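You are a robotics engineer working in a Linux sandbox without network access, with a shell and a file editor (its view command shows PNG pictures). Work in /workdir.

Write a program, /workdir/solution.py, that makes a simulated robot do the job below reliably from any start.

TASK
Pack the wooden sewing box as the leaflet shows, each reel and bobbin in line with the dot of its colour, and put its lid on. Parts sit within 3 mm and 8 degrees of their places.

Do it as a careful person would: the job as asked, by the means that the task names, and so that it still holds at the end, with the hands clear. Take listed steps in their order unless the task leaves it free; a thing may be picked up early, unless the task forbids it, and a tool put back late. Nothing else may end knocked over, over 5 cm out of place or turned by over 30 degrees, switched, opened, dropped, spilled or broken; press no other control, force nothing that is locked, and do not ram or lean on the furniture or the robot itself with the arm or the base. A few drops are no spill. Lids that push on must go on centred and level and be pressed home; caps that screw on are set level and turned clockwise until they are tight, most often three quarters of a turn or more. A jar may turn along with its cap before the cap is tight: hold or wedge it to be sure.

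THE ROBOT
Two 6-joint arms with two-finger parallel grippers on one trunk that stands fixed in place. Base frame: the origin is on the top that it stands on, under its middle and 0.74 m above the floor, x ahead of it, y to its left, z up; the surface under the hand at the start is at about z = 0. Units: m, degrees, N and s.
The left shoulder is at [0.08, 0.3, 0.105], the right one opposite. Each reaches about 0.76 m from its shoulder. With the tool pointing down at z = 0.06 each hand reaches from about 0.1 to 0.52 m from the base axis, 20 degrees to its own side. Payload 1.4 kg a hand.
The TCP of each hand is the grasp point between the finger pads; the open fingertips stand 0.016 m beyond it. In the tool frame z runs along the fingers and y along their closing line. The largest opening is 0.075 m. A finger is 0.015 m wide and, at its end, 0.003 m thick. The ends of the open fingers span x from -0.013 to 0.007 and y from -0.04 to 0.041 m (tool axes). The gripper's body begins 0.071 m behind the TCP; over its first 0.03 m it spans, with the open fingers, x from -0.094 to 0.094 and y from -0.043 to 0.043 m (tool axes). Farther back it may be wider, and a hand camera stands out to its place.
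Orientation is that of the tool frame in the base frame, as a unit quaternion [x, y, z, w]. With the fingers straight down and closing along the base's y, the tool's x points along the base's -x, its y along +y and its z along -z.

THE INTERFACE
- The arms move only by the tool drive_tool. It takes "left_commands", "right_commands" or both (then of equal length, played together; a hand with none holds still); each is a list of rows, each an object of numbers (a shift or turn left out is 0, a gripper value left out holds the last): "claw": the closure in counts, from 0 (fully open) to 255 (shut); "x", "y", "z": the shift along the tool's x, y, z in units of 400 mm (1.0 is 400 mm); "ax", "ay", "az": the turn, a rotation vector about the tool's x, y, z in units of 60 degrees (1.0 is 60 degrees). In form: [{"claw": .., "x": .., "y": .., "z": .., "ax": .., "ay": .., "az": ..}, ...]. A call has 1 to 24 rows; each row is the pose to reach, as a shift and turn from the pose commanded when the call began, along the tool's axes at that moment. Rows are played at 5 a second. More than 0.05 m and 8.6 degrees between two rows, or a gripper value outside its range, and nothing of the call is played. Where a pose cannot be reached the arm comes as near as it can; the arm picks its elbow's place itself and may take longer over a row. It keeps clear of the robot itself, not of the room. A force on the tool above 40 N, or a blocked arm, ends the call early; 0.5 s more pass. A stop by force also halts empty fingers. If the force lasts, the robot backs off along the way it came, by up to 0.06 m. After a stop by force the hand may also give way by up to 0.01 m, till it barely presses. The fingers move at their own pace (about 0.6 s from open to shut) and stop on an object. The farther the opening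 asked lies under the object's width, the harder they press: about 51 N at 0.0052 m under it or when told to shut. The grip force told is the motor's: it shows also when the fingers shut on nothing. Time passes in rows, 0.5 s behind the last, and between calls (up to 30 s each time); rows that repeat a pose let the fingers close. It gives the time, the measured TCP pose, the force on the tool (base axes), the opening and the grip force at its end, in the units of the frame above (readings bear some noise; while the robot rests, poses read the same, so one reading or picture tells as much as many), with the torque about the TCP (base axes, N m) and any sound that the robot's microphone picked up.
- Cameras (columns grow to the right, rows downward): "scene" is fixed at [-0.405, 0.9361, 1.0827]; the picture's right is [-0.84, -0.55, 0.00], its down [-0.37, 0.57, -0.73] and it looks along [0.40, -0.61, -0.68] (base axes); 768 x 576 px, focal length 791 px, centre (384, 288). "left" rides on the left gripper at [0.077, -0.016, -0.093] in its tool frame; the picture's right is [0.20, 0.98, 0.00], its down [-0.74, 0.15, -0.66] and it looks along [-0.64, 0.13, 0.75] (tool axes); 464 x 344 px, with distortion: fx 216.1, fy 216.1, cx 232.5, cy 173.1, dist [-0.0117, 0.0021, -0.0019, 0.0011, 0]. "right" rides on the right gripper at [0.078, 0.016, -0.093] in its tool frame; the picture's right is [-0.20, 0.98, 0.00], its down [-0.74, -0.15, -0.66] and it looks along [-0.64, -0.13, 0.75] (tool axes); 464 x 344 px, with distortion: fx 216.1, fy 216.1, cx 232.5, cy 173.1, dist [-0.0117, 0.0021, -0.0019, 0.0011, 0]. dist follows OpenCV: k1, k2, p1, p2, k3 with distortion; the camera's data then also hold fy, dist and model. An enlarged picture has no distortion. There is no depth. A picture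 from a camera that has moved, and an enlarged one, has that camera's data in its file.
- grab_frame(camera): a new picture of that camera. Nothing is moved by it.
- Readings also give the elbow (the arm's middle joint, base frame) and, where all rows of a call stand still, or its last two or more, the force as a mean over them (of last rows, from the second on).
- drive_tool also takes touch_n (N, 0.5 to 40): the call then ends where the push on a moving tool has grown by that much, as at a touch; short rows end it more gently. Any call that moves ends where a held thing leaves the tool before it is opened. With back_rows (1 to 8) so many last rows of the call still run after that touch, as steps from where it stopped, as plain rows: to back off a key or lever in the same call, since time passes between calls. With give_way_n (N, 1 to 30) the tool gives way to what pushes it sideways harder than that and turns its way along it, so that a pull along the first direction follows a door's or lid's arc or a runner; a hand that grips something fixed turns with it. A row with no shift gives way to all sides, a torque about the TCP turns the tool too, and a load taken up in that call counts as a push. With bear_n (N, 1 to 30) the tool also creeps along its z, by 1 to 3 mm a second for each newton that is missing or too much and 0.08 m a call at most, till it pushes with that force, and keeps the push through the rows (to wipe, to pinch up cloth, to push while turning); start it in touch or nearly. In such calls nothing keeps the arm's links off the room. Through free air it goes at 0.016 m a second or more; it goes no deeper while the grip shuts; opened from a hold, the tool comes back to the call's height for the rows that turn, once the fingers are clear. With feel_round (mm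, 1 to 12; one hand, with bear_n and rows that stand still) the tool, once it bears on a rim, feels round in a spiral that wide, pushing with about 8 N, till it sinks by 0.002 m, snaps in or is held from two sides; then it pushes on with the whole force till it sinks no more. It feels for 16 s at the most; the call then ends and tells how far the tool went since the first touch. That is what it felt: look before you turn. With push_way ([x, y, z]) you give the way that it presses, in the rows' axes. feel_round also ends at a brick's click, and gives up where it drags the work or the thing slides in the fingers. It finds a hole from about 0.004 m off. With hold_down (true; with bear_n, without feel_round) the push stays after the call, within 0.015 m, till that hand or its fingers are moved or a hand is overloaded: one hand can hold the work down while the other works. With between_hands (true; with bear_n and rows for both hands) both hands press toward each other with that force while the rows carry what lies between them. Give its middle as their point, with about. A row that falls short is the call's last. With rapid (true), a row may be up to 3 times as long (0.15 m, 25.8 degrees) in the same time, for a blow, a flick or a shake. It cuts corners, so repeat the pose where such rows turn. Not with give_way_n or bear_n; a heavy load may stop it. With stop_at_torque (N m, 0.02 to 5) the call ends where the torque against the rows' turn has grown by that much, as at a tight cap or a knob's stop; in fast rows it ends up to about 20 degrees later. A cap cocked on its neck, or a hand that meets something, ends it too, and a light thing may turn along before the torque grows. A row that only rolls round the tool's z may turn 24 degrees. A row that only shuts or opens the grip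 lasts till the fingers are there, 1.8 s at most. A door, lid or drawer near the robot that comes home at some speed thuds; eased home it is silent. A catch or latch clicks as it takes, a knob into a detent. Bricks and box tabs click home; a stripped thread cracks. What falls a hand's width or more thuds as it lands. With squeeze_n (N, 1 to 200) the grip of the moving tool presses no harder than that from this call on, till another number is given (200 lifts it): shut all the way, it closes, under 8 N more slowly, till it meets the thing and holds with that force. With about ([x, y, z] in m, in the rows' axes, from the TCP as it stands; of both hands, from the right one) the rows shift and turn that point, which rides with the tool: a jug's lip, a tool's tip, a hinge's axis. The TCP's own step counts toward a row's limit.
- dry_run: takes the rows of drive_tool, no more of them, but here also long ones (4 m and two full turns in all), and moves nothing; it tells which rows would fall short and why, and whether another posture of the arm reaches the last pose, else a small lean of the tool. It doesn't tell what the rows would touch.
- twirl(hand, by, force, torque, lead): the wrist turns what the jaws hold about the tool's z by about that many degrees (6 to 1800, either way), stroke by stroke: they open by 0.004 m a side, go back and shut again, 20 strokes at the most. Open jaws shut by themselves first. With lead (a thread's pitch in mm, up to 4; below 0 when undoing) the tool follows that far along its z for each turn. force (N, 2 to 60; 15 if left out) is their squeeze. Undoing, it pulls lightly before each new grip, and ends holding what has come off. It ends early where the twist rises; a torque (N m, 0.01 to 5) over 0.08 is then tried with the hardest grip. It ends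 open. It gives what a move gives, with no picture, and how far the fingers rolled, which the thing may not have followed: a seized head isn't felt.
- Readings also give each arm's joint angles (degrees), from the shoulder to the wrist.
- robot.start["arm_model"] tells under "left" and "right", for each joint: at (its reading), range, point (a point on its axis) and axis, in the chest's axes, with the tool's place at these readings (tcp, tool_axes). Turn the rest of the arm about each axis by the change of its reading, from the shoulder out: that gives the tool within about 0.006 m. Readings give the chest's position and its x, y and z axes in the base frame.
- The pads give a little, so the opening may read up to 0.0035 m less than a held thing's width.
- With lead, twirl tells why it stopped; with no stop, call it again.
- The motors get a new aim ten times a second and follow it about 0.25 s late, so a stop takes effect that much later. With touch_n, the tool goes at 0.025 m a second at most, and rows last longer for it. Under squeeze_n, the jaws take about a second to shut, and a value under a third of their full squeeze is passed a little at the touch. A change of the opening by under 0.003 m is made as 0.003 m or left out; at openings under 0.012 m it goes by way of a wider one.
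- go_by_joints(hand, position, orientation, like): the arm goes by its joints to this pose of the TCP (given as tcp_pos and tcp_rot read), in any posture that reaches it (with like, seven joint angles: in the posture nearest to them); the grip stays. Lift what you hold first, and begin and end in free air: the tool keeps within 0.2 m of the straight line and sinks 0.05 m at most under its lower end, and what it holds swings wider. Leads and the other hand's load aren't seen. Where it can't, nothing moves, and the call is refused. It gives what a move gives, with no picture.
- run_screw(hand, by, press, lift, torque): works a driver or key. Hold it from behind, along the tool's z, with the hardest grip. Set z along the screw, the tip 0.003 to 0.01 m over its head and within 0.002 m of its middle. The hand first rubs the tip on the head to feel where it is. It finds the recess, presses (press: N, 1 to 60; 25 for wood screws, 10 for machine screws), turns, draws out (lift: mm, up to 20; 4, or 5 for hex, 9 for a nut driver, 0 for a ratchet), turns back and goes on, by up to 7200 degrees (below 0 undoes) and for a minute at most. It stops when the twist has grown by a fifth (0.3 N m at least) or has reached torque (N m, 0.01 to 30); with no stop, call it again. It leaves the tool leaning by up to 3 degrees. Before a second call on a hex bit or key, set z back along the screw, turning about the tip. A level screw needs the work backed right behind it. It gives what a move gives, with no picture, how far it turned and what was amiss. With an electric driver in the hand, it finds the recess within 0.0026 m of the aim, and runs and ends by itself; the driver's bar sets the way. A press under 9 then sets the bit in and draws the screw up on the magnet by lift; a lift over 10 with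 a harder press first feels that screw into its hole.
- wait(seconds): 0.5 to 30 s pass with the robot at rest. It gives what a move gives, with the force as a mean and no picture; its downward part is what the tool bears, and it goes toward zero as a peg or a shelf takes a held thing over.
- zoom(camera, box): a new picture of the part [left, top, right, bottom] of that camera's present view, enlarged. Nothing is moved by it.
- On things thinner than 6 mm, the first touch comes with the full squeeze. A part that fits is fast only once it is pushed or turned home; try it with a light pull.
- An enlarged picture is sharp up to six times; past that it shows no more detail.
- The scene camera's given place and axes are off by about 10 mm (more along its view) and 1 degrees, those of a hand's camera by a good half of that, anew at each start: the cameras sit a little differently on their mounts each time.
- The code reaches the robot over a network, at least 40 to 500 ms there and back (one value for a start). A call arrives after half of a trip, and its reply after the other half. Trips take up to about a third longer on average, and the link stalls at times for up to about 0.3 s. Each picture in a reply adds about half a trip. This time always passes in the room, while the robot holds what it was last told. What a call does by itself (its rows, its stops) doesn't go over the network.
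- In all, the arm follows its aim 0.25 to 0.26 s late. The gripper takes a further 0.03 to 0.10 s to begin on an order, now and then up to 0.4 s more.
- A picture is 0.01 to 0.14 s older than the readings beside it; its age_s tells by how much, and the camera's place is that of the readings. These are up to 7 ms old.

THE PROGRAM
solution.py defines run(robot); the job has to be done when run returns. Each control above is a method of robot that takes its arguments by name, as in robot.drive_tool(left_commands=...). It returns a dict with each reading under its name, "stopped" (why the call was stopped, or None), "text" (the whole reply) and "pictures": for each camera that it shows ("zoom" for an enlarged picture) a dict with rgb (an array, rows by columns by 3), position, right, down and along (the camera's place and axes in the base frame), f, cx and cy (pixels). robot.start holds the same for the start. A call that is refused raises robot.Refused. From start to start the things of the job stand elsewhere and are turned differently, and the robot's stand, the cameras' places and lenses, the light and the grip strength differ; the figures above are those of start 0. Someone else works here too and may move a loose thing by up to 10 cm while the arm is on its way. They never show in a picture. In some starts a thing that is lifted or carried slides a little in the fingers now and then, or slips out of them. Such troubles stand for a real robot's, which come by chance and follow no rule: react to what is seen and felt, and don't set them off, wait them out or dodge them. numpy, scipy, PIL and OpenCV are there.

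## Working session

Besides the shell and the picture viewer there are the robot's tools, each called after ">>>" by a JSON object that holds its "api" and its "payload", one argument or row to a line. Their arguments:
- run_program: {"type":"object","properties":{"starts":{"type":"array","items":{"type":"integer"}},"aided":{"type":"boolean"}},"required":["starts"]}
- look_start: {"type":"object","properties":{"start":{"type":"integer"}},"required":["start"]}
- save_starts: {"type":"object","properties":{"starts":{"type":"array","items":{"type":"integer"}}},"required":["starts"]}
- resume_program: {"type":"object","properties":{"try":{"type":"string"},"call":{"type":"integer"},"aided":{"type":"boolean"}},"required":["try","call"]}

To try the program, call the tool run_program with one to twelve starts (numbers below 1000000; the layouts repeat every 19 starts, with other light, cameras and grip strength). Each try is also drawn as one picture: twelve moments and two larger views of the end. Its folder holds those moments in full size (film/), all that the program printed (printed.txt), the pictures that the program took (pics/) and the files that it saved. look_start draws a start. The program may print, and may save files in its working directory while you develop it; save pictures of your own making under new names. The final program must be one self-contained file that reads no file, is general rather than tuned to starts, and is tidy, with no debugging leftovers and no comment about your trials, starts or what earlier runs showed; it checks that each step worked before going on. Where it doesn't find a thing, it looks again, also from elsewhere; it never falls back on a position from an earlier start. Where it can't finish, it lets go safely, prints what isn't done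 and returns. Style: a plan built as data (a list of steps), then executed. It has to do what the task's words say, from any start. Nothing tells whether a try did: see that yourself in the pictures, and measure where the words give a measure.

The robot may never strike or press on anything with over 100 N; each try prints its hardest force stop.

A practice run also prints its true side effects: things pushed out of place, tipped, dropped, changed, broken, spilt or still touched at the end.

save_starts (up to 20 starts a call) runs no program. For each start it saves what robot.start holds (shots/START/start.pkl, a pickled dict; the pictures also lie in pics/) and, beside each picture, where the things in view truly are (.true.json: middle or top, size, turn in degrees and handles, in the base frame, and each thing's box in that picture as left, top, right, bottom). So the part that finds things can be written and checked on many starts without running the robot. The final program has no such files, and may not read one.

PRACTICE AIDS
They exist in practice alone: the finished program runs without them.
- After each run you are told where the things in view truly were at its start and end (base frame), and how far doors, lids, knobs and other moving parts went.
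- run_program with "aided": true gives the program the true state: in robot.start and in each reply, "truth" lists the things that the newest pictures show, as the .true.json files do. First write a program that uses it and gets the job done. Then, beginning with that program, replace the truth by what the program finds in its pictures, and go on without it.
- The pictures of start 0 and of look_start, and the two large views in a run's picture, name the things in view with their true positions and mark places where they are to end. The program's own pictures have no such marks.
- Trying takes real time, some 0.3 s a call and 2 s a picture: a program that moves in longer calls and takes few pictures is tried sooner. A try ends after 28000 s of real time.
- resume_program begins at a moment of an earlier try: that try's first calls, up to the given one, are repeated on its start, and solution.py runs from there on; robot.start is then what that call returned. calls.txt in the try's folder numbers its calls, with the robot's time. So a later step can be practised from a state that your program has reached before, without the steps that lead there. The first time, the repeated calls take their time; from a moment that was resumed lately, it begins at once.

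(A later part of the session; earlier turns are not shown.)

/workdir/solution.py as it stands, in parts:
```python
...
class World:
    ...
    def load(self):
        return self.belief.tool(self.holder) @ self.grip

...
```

View /workdir/v/a.png

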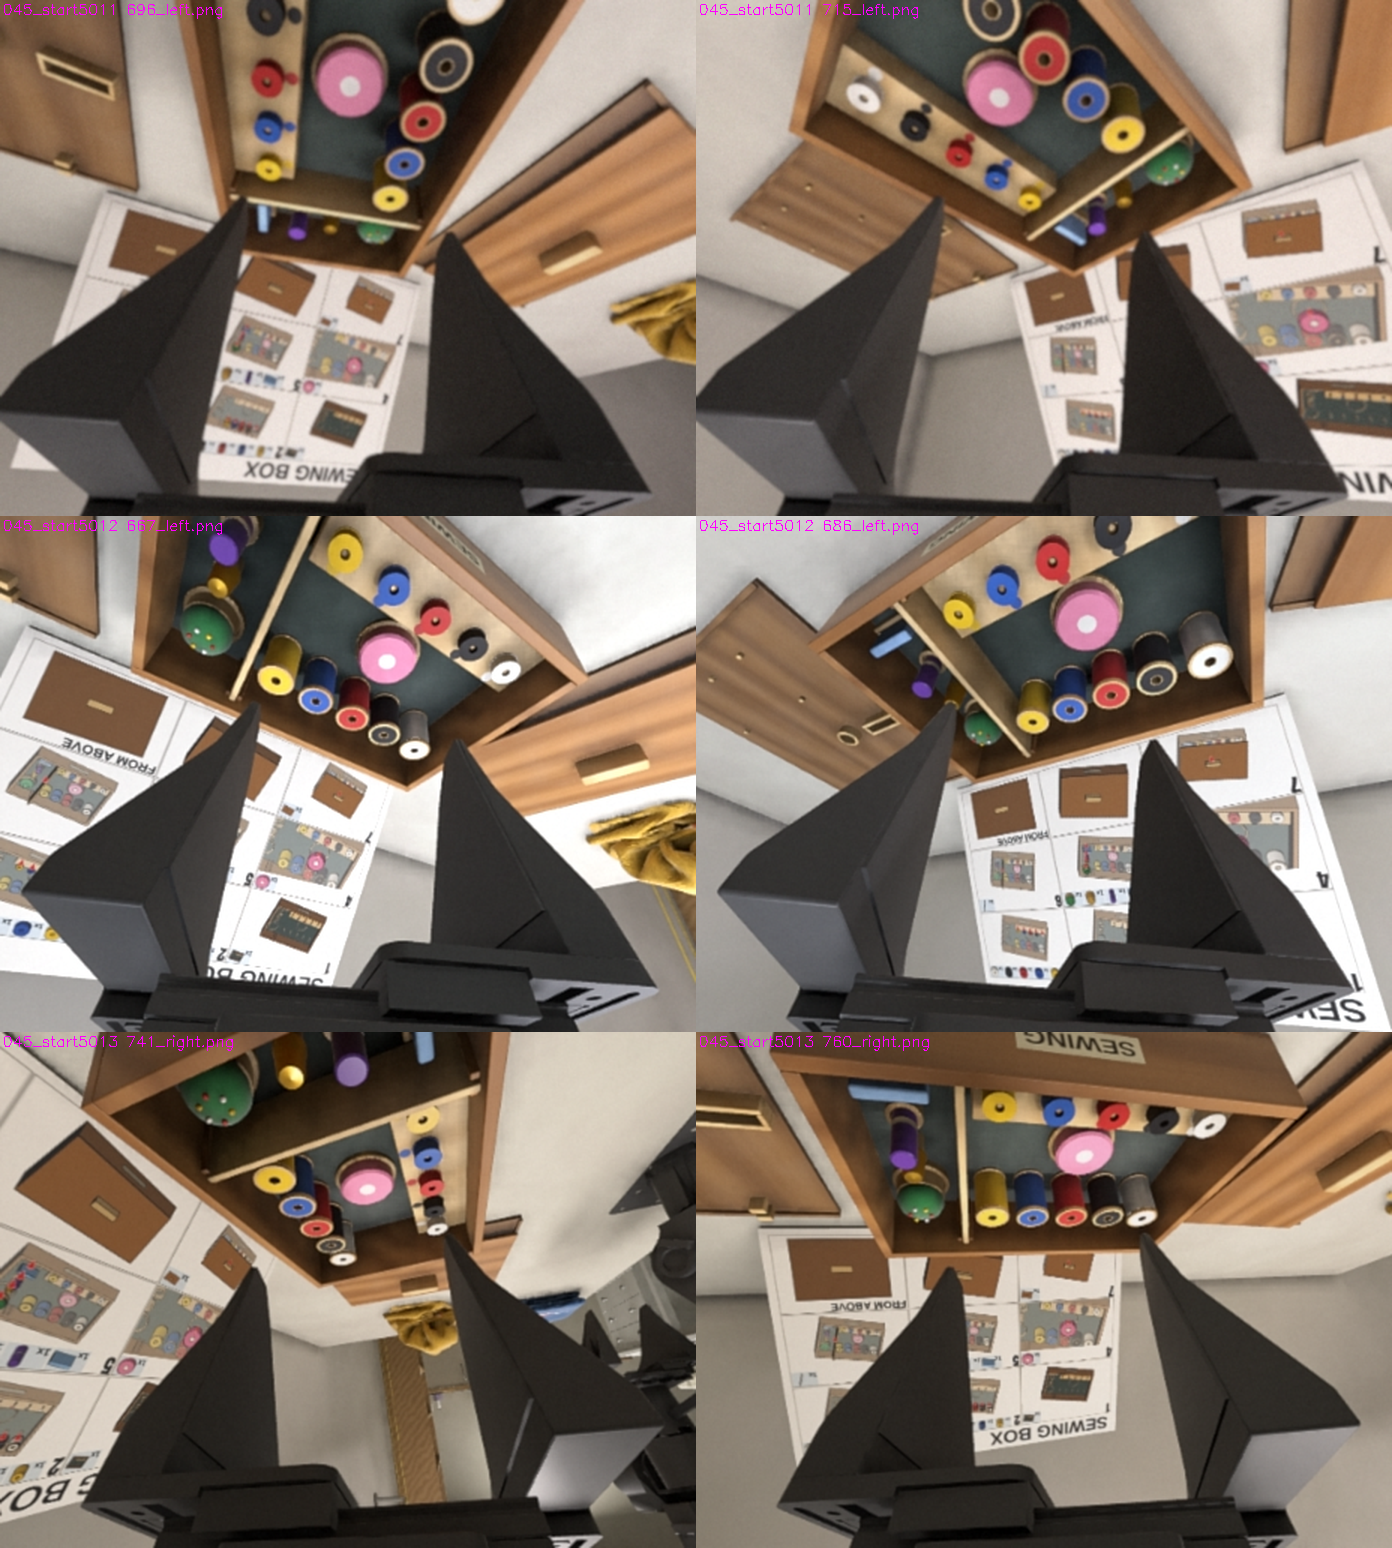

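View /workdir/v/b.png

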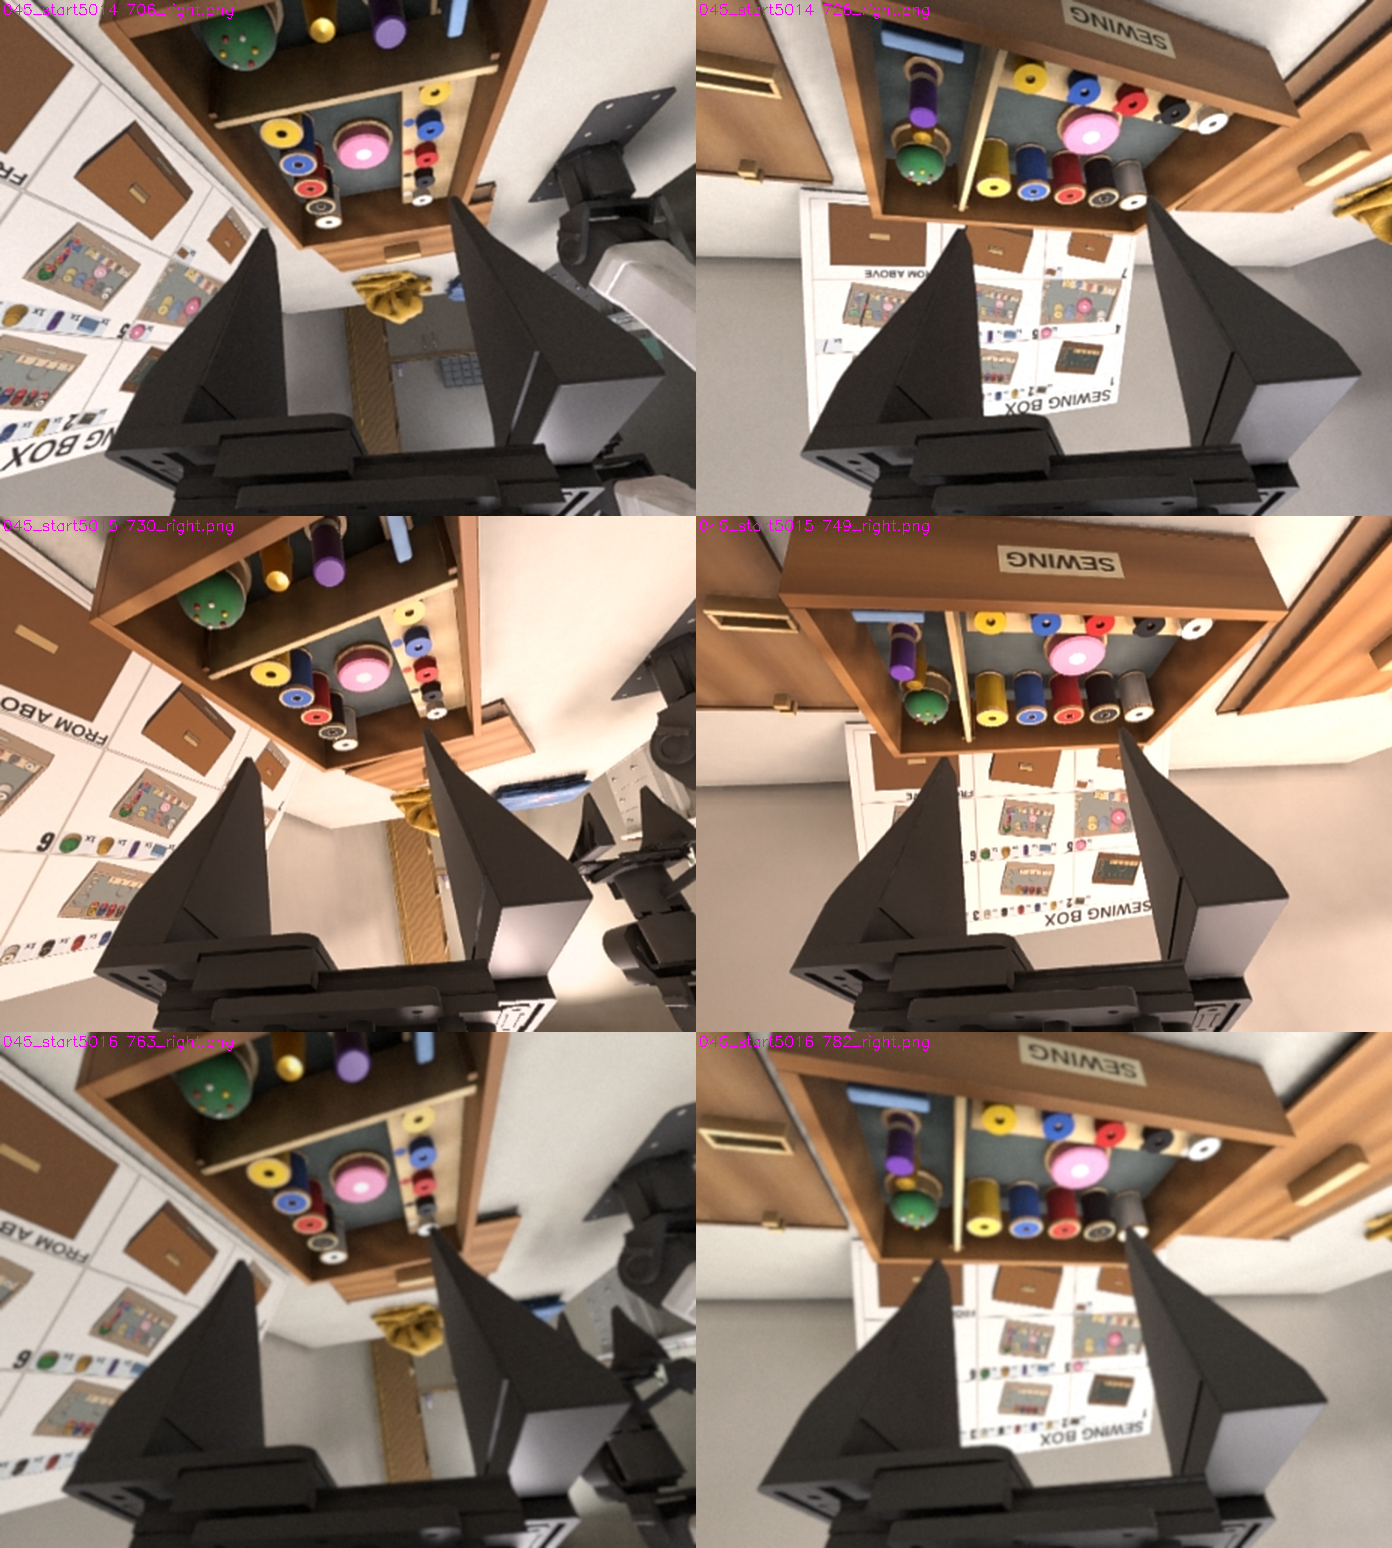

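View /workdir/v/c.png

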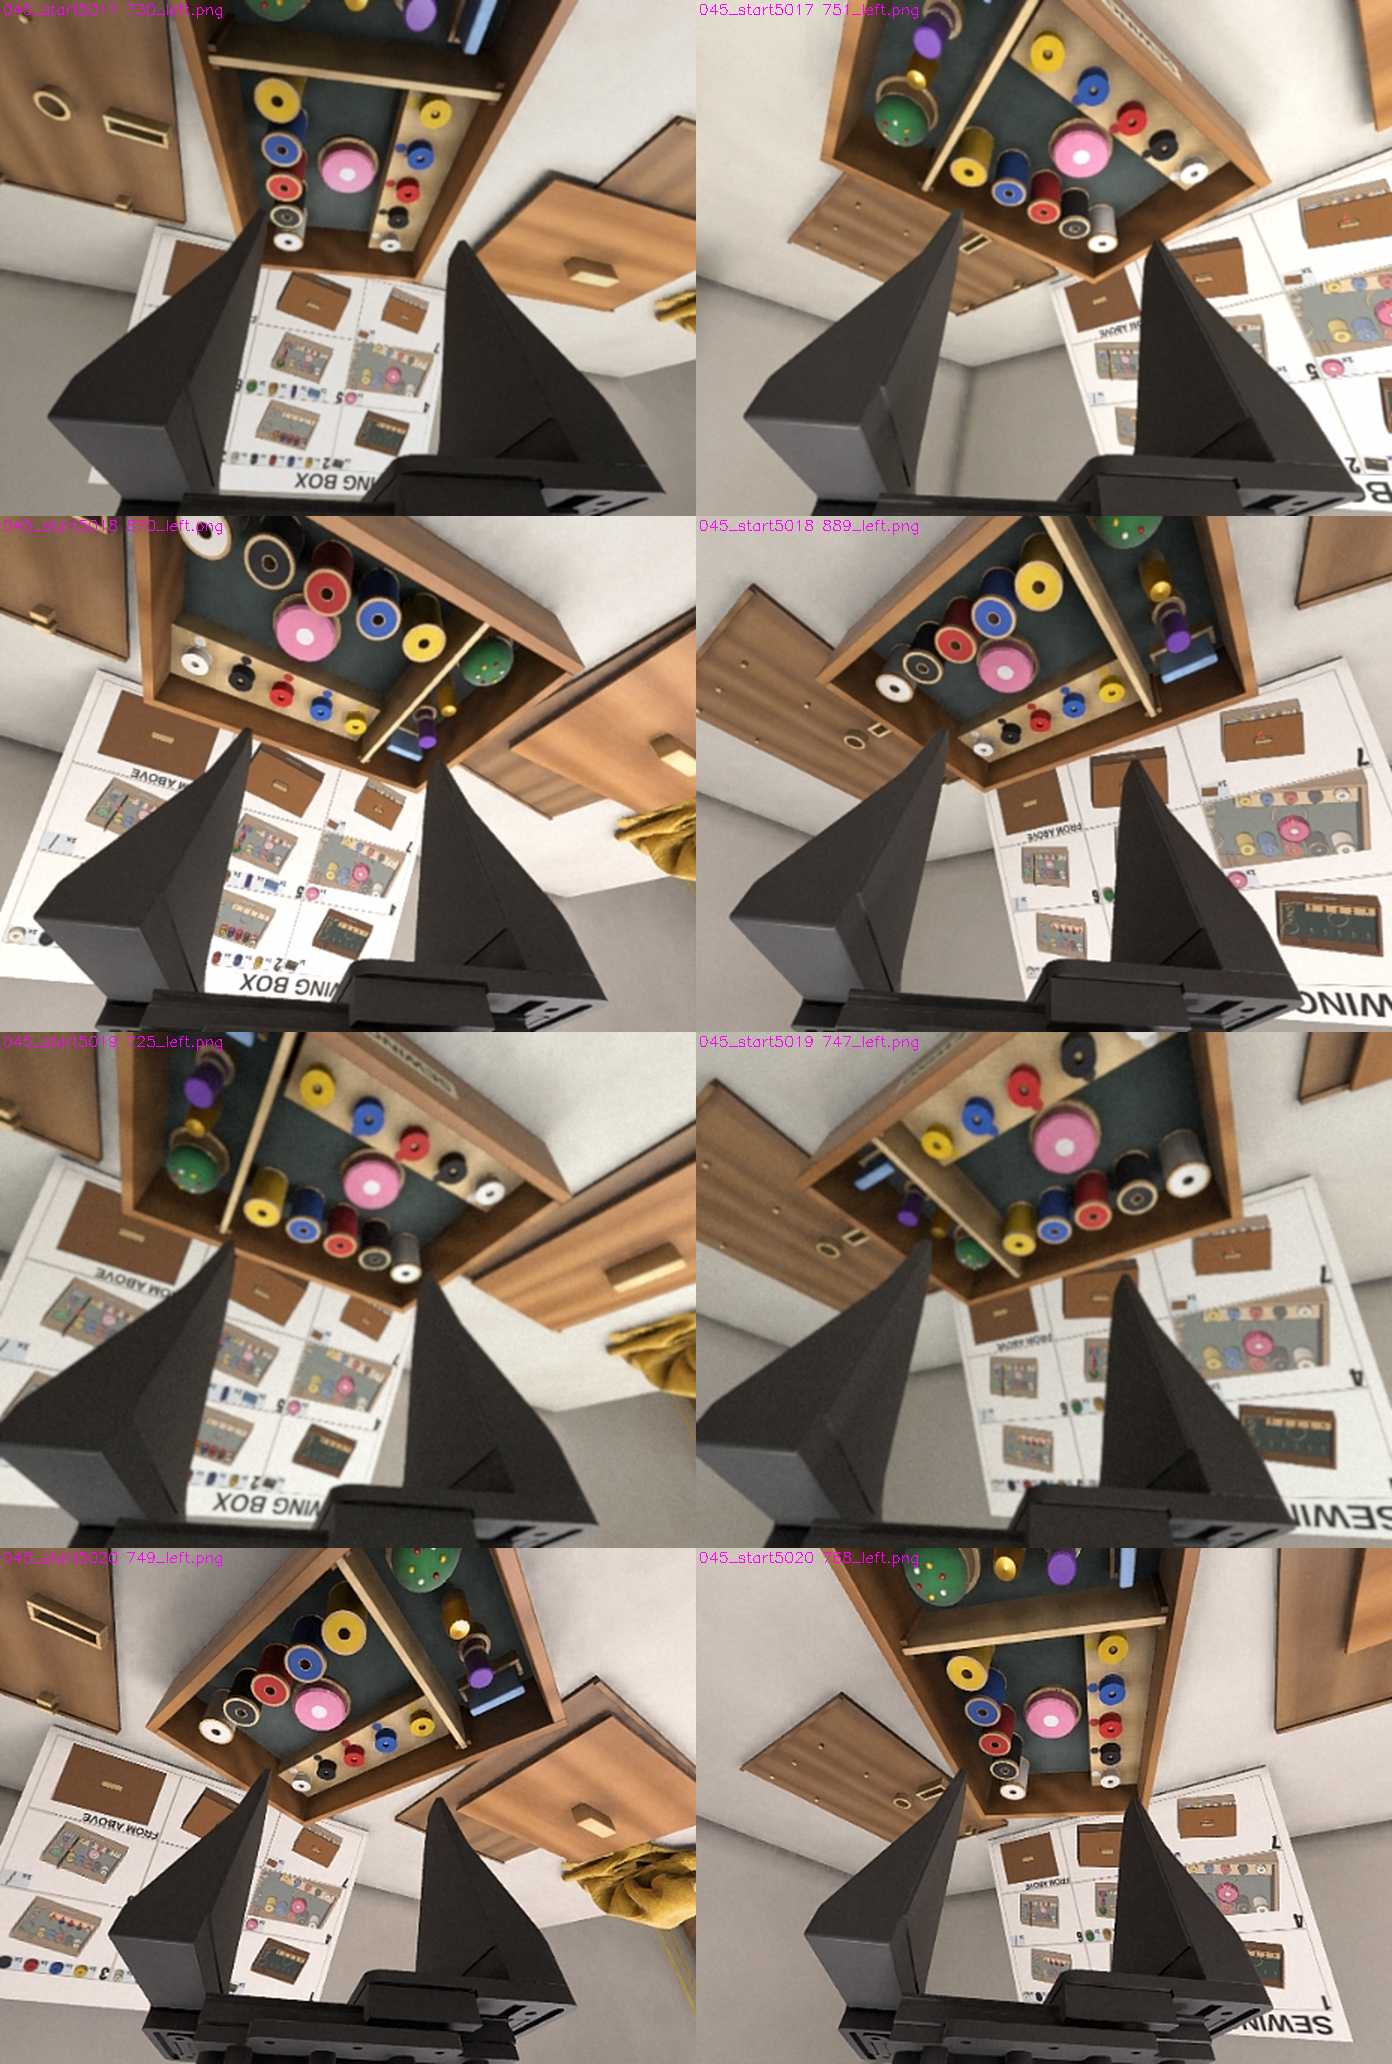

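```bash
cd /workdir; grep -n "lid" solution.py | head -70; sed -n '/^PLAN/,/^]/p' solution.py; python - <<'EOF'
import json,glob
for s in range(19):
    out={}
    for f in glob.glob(f'shots/{s}/pics/*.true.json')+glob.glob(f'shots/{s}/*.true.json'):
        t=json.load(open(f))
        items=t if isinstance(t,list) else t.get('things',t)
        for x in (items if isinstance(items,list) else items.values()):
            if isinstance(x,dict) and 'sewing box' in x.get('name',''):
                out[x['name']]={k:v for k,v in x.items() if k in('turn','turn_deg','size','turned')} or x
    print(s,out)
EOF
```

```text
1:"""Packs the sewing box as its leaflet shows, and puts the lid on.
151:             lid=(195, 135, 85), white=(235, 235, 235), black=(50, 50, 55), red=(200, 55, 55), blue=(65, 105, 205),
377:LID_BLOCKS = [(-129, 129, -86, 86, 0, 6, 'beech'), (-138, 138, -95, 95, 6, 12, 'lid'), (-29.6, 29.6, -8.6, 8.6, 12, 36.1, 'beech')]
391:             bore=(None, ANY, (-1, -1, 0.48, 0.72)), lid=((8, 17, 42, 50), (0.12, 0.25, 9, 9), ANY))
672:    image, shown, points = view.rectified(cv2.GaussianBlur(np.dstack([view.rgb, view.likeness('lid')]), (0, 0), blur), area, height, step)
919:    def glide(self, T, step=8 * MM):
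926:        lag, extra = self.glide(T, step), 0.0
929:            lag = self.glide(shift(z=-extra) @ T) - extra
936:            if self.glide(shift(z=up) @ start, 12 * MM) < -7 * MM:
972:    let go by drop above its seat, it slides home."""
1308:    return [Part('lid', Kind(LID, 'lid', heights(18, 24), 2, 1, 0), (0, 0, RIM - 6, 0), 6, (3.5, 3.5), 19),
1369:        """Whether the lid lies on the box, be it askew."""
1370:        lid = self.parts['lid']
1371:        return lid.T is not None and lid is not self.held and length((lid.T - self.belief.place('box'))[:2, 3]) < 0.08
1539:        """The pose of a box, board or lid that stands at some height in an area, and the share of its edges that the view shows."""
1571:        raise Trouble('the box, its lid or the board is not to be seen')
1581:    def find_lid(self, middle):
1582:        """The lid lies level: on the box, on its board or on the table."""
1583:        lid, covered = self.parts['lid'], self.covered()
1584:        base = lid.T[Z, 3] if covered else 6 * MM
1585:        T, view = self.find_rectangle(LID, base, middle, lid)
1586:        ray, base = T[:3, 3] - view.eye, self.ground(T[:3, 3], lid) if self.surveyed and not covered else base
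1587:        lid.T, lid.lost = upright(*view.eye + ray * (base - view.eye[Z]) / ray[Z], T), False
1607:        """The height of the table, board, floor, shelf or lid that a part would rest on at a point."""
1721:            self.find_lid(last[:3, 3])
1776:        """Finds the box, its lid, the board and the leaflet, and reads the dots."""
1783:        self.find_lid(LID_SIDE)
1784:        self.props['lid board'] = Body(LID_BOARD, shift(z=-6 * MM) @ self.parts['lid'].T)
1844:    first_grip is how the held part sat in the fingers when it was lifted or last slid."""
1849:        spare = [shift(z=6 * MM) @ self.props['lid board'].T] if part.kind.shape is LID else []
1943:                arm.glide(shift(z=4 * MM) @ move.tool)
1957:        """Measures how the held part sits in the fingers; it may have slid."""
1961:        sighting, slid = self.sight(view, part, about_centre(doubt, tool, centre), about_centre(slip, tool, centre), tool @ self.first_grip)
1964:            if slid or doubt is JUST_GRIPPED:
1989:            arm.glide(shift(z=4 * MM) @ move.tool)
1990:            arm.glide(shift(z=-3 * MM) @ move.tool, 2 * MM)
2008:        """Looks at the held part and at the box under it, which only the lid hides."""
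2087:        arm.glide(self.over(move, catch - 6.5 * MM, spot), 2.5 * MM)
2103:        arm.glide(self.over(move, low))
2117:        """Dips one corner of the lid into the box, draws it up to the box's corner and levels it; tells whether it got home."""
2136:            lag = arm.glide(self.over(move, height, spot), 2.5 * MM if height > catch - 8 * MM else 4 * MM)
2244:    def check_lid(self):
2245:        """Makes sure, with the hands away, that the lid is square on the box."""
2247:        lid = self.parts['lid']
2248:        self.unblock(grid(around(lid.body.centre, 0.14)))
2250:        view = self.close_up('scene', lid.body)
2251:        sighting, _ = self.sight(view, lid, spread((1, 1, 0.3), (0.2, 0.2, 0.4)), spread((12, 12, 2), (1, 1, 4)))
2252:        aside = np.cross(apply(sighting.T, LID.corners) - lid.body.corners, unit(lid.body.corners - view.eye))
2254:            lid.packed, lid.T = False, sighting.T
2255:            raise Trouble('the lid is not square on the box')
2318:    Step('slide the divider in', Job.pack, ('divider',)),
2320:    Step('put the lid on', Job.pack, ('lid',)),
2321:    Step('check the lid', Job.check_lid),
2332:    print('Not done: ' + '; '.join(step.title for step in left) if left else 'The sewing box is packed and its lid is on.')
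PLAN = [
    Step('get ready', Job.wake, attempts=3),
    Step('find the box', Job.find_box, attempts=3),
    Step('find the parts', Job.find_parts, attempts=3),
    Step('put the reels on their pegs', Job.pack, tuple(f'{thread} reel' for thread in THREADS)),
    Step('put the bobbins on their pins', Job.pack, tuple(f'{thread} bobbin' for thread in THREADS)),
    Step('put the tape measure in its ring', Job.pack, ('tape measure',)),
    Step('put in the pincushion, the thimble and the chalk', Job.pack, ('pincushion', 'thimble', 'chalk')),
    Step('put in the needle tube', Job.pack, ('needle tube',)),
    Step('slide the divider in', Job.pack, ('divider',)),
    Step('check the packed box', Job.check_box),
    Step('put the lid on', Job.pack, ('lid',)),
    Step('check the lid', Job.check_lid),
]
0 {'wooden sewing box': {'size': [0.276, 0.19, 0.068]}, 'sewing box lid': {'size': [0.276, 0.19, 0.036]}}
1 {'wooden sewing box': {'size': [0.276, 0.19, 0.068]}}
2 {'wooden sewing box': {'size': [0.276, 0.19, 0.068]}}
3 {'wooden sewing box': {'size': [0.276, 0.19, 0.068]}}
4 {'wooden sewing box': {'size': [0.276, 0.19, 0.068]}}
5 {'wooden sewing box': {'size': [0.276, 0.19, 0.068]}}
6 {'wooden sewing box': {'size': [0.276, 0.19, 0.068]}}
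7 {'wooden sewing box': {'size': [0.276, 0.19, 0.068]}}
8 {'wooden sewing box': {'size': [0.276, 0.19, 0.068]}}
9 {'wooden sewing box': {'size': [0.276, 0.19, 0.068]}}
10 {'wooden sewing box': {'size': [0.276, 0.19, 0.068]}}
11 {'wooden sewing box': {'size': [0.276, 0.19, 0.068]}}
12 {'wooden sewing box': {'size': [0.276, 0.19, 0.068]}}
13 {'wooden sewing box': {'size': [0.276, 0.19, 0.068]}}
14 {'wooden sewing box': {'size': [0.276, 0.19, 0.068]}}
15 {'wooden sewing box': {'size': [0.276, 0.19, 0.068]}}
16 {'wooden sewing box': {'size': [0.276, 0.19, 0.068]}}
17 {'wooden sewing box': {'size': [0.276, 0.19, 0.068]}}
18 {'wooden sewing box': {'size': [0.276, 0.19, 0.068]}}
```

View /workdir/runs/045_start5016/film.png

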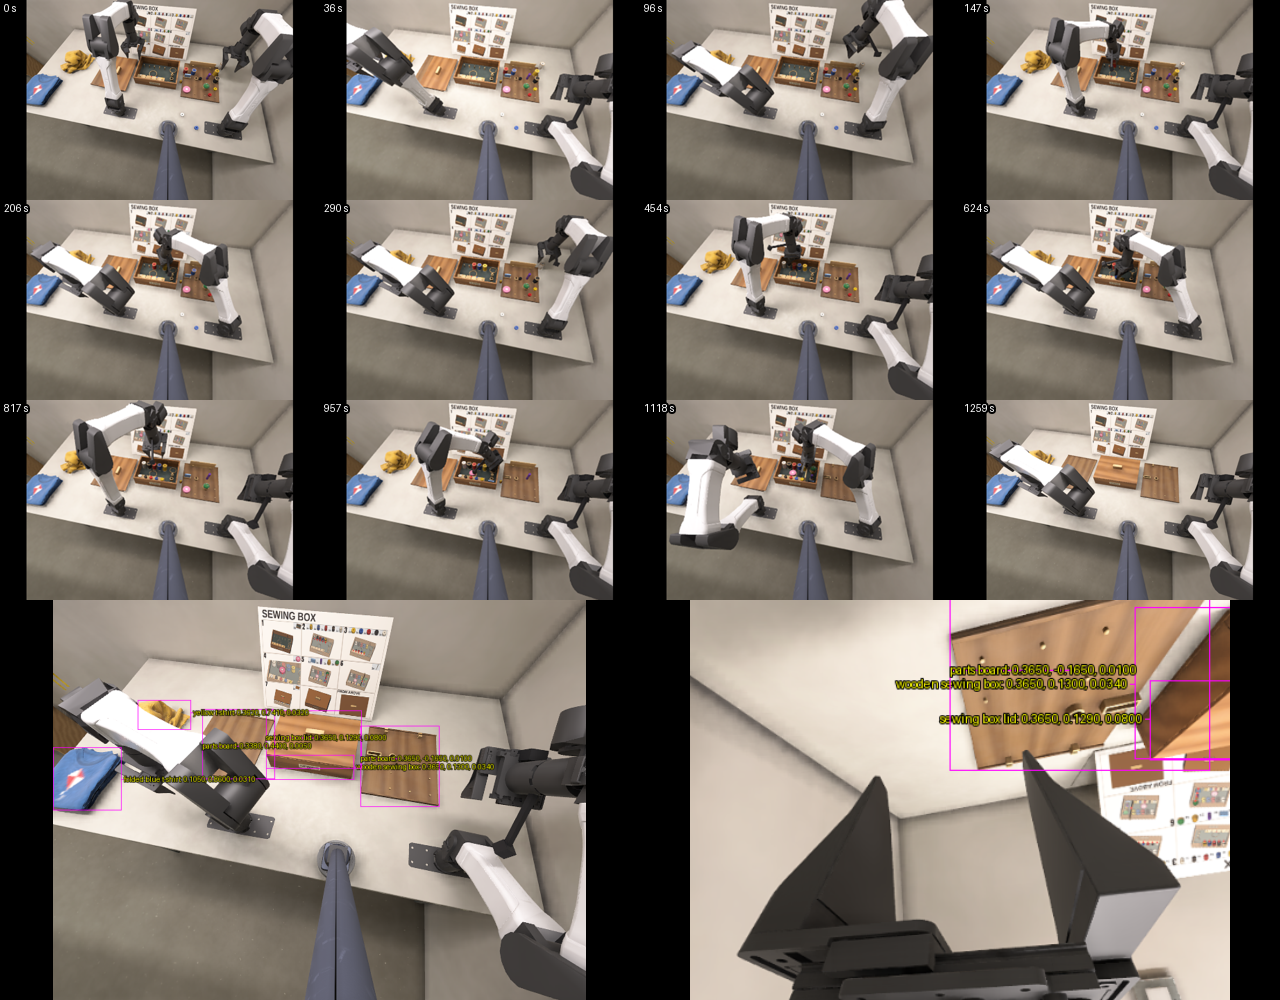

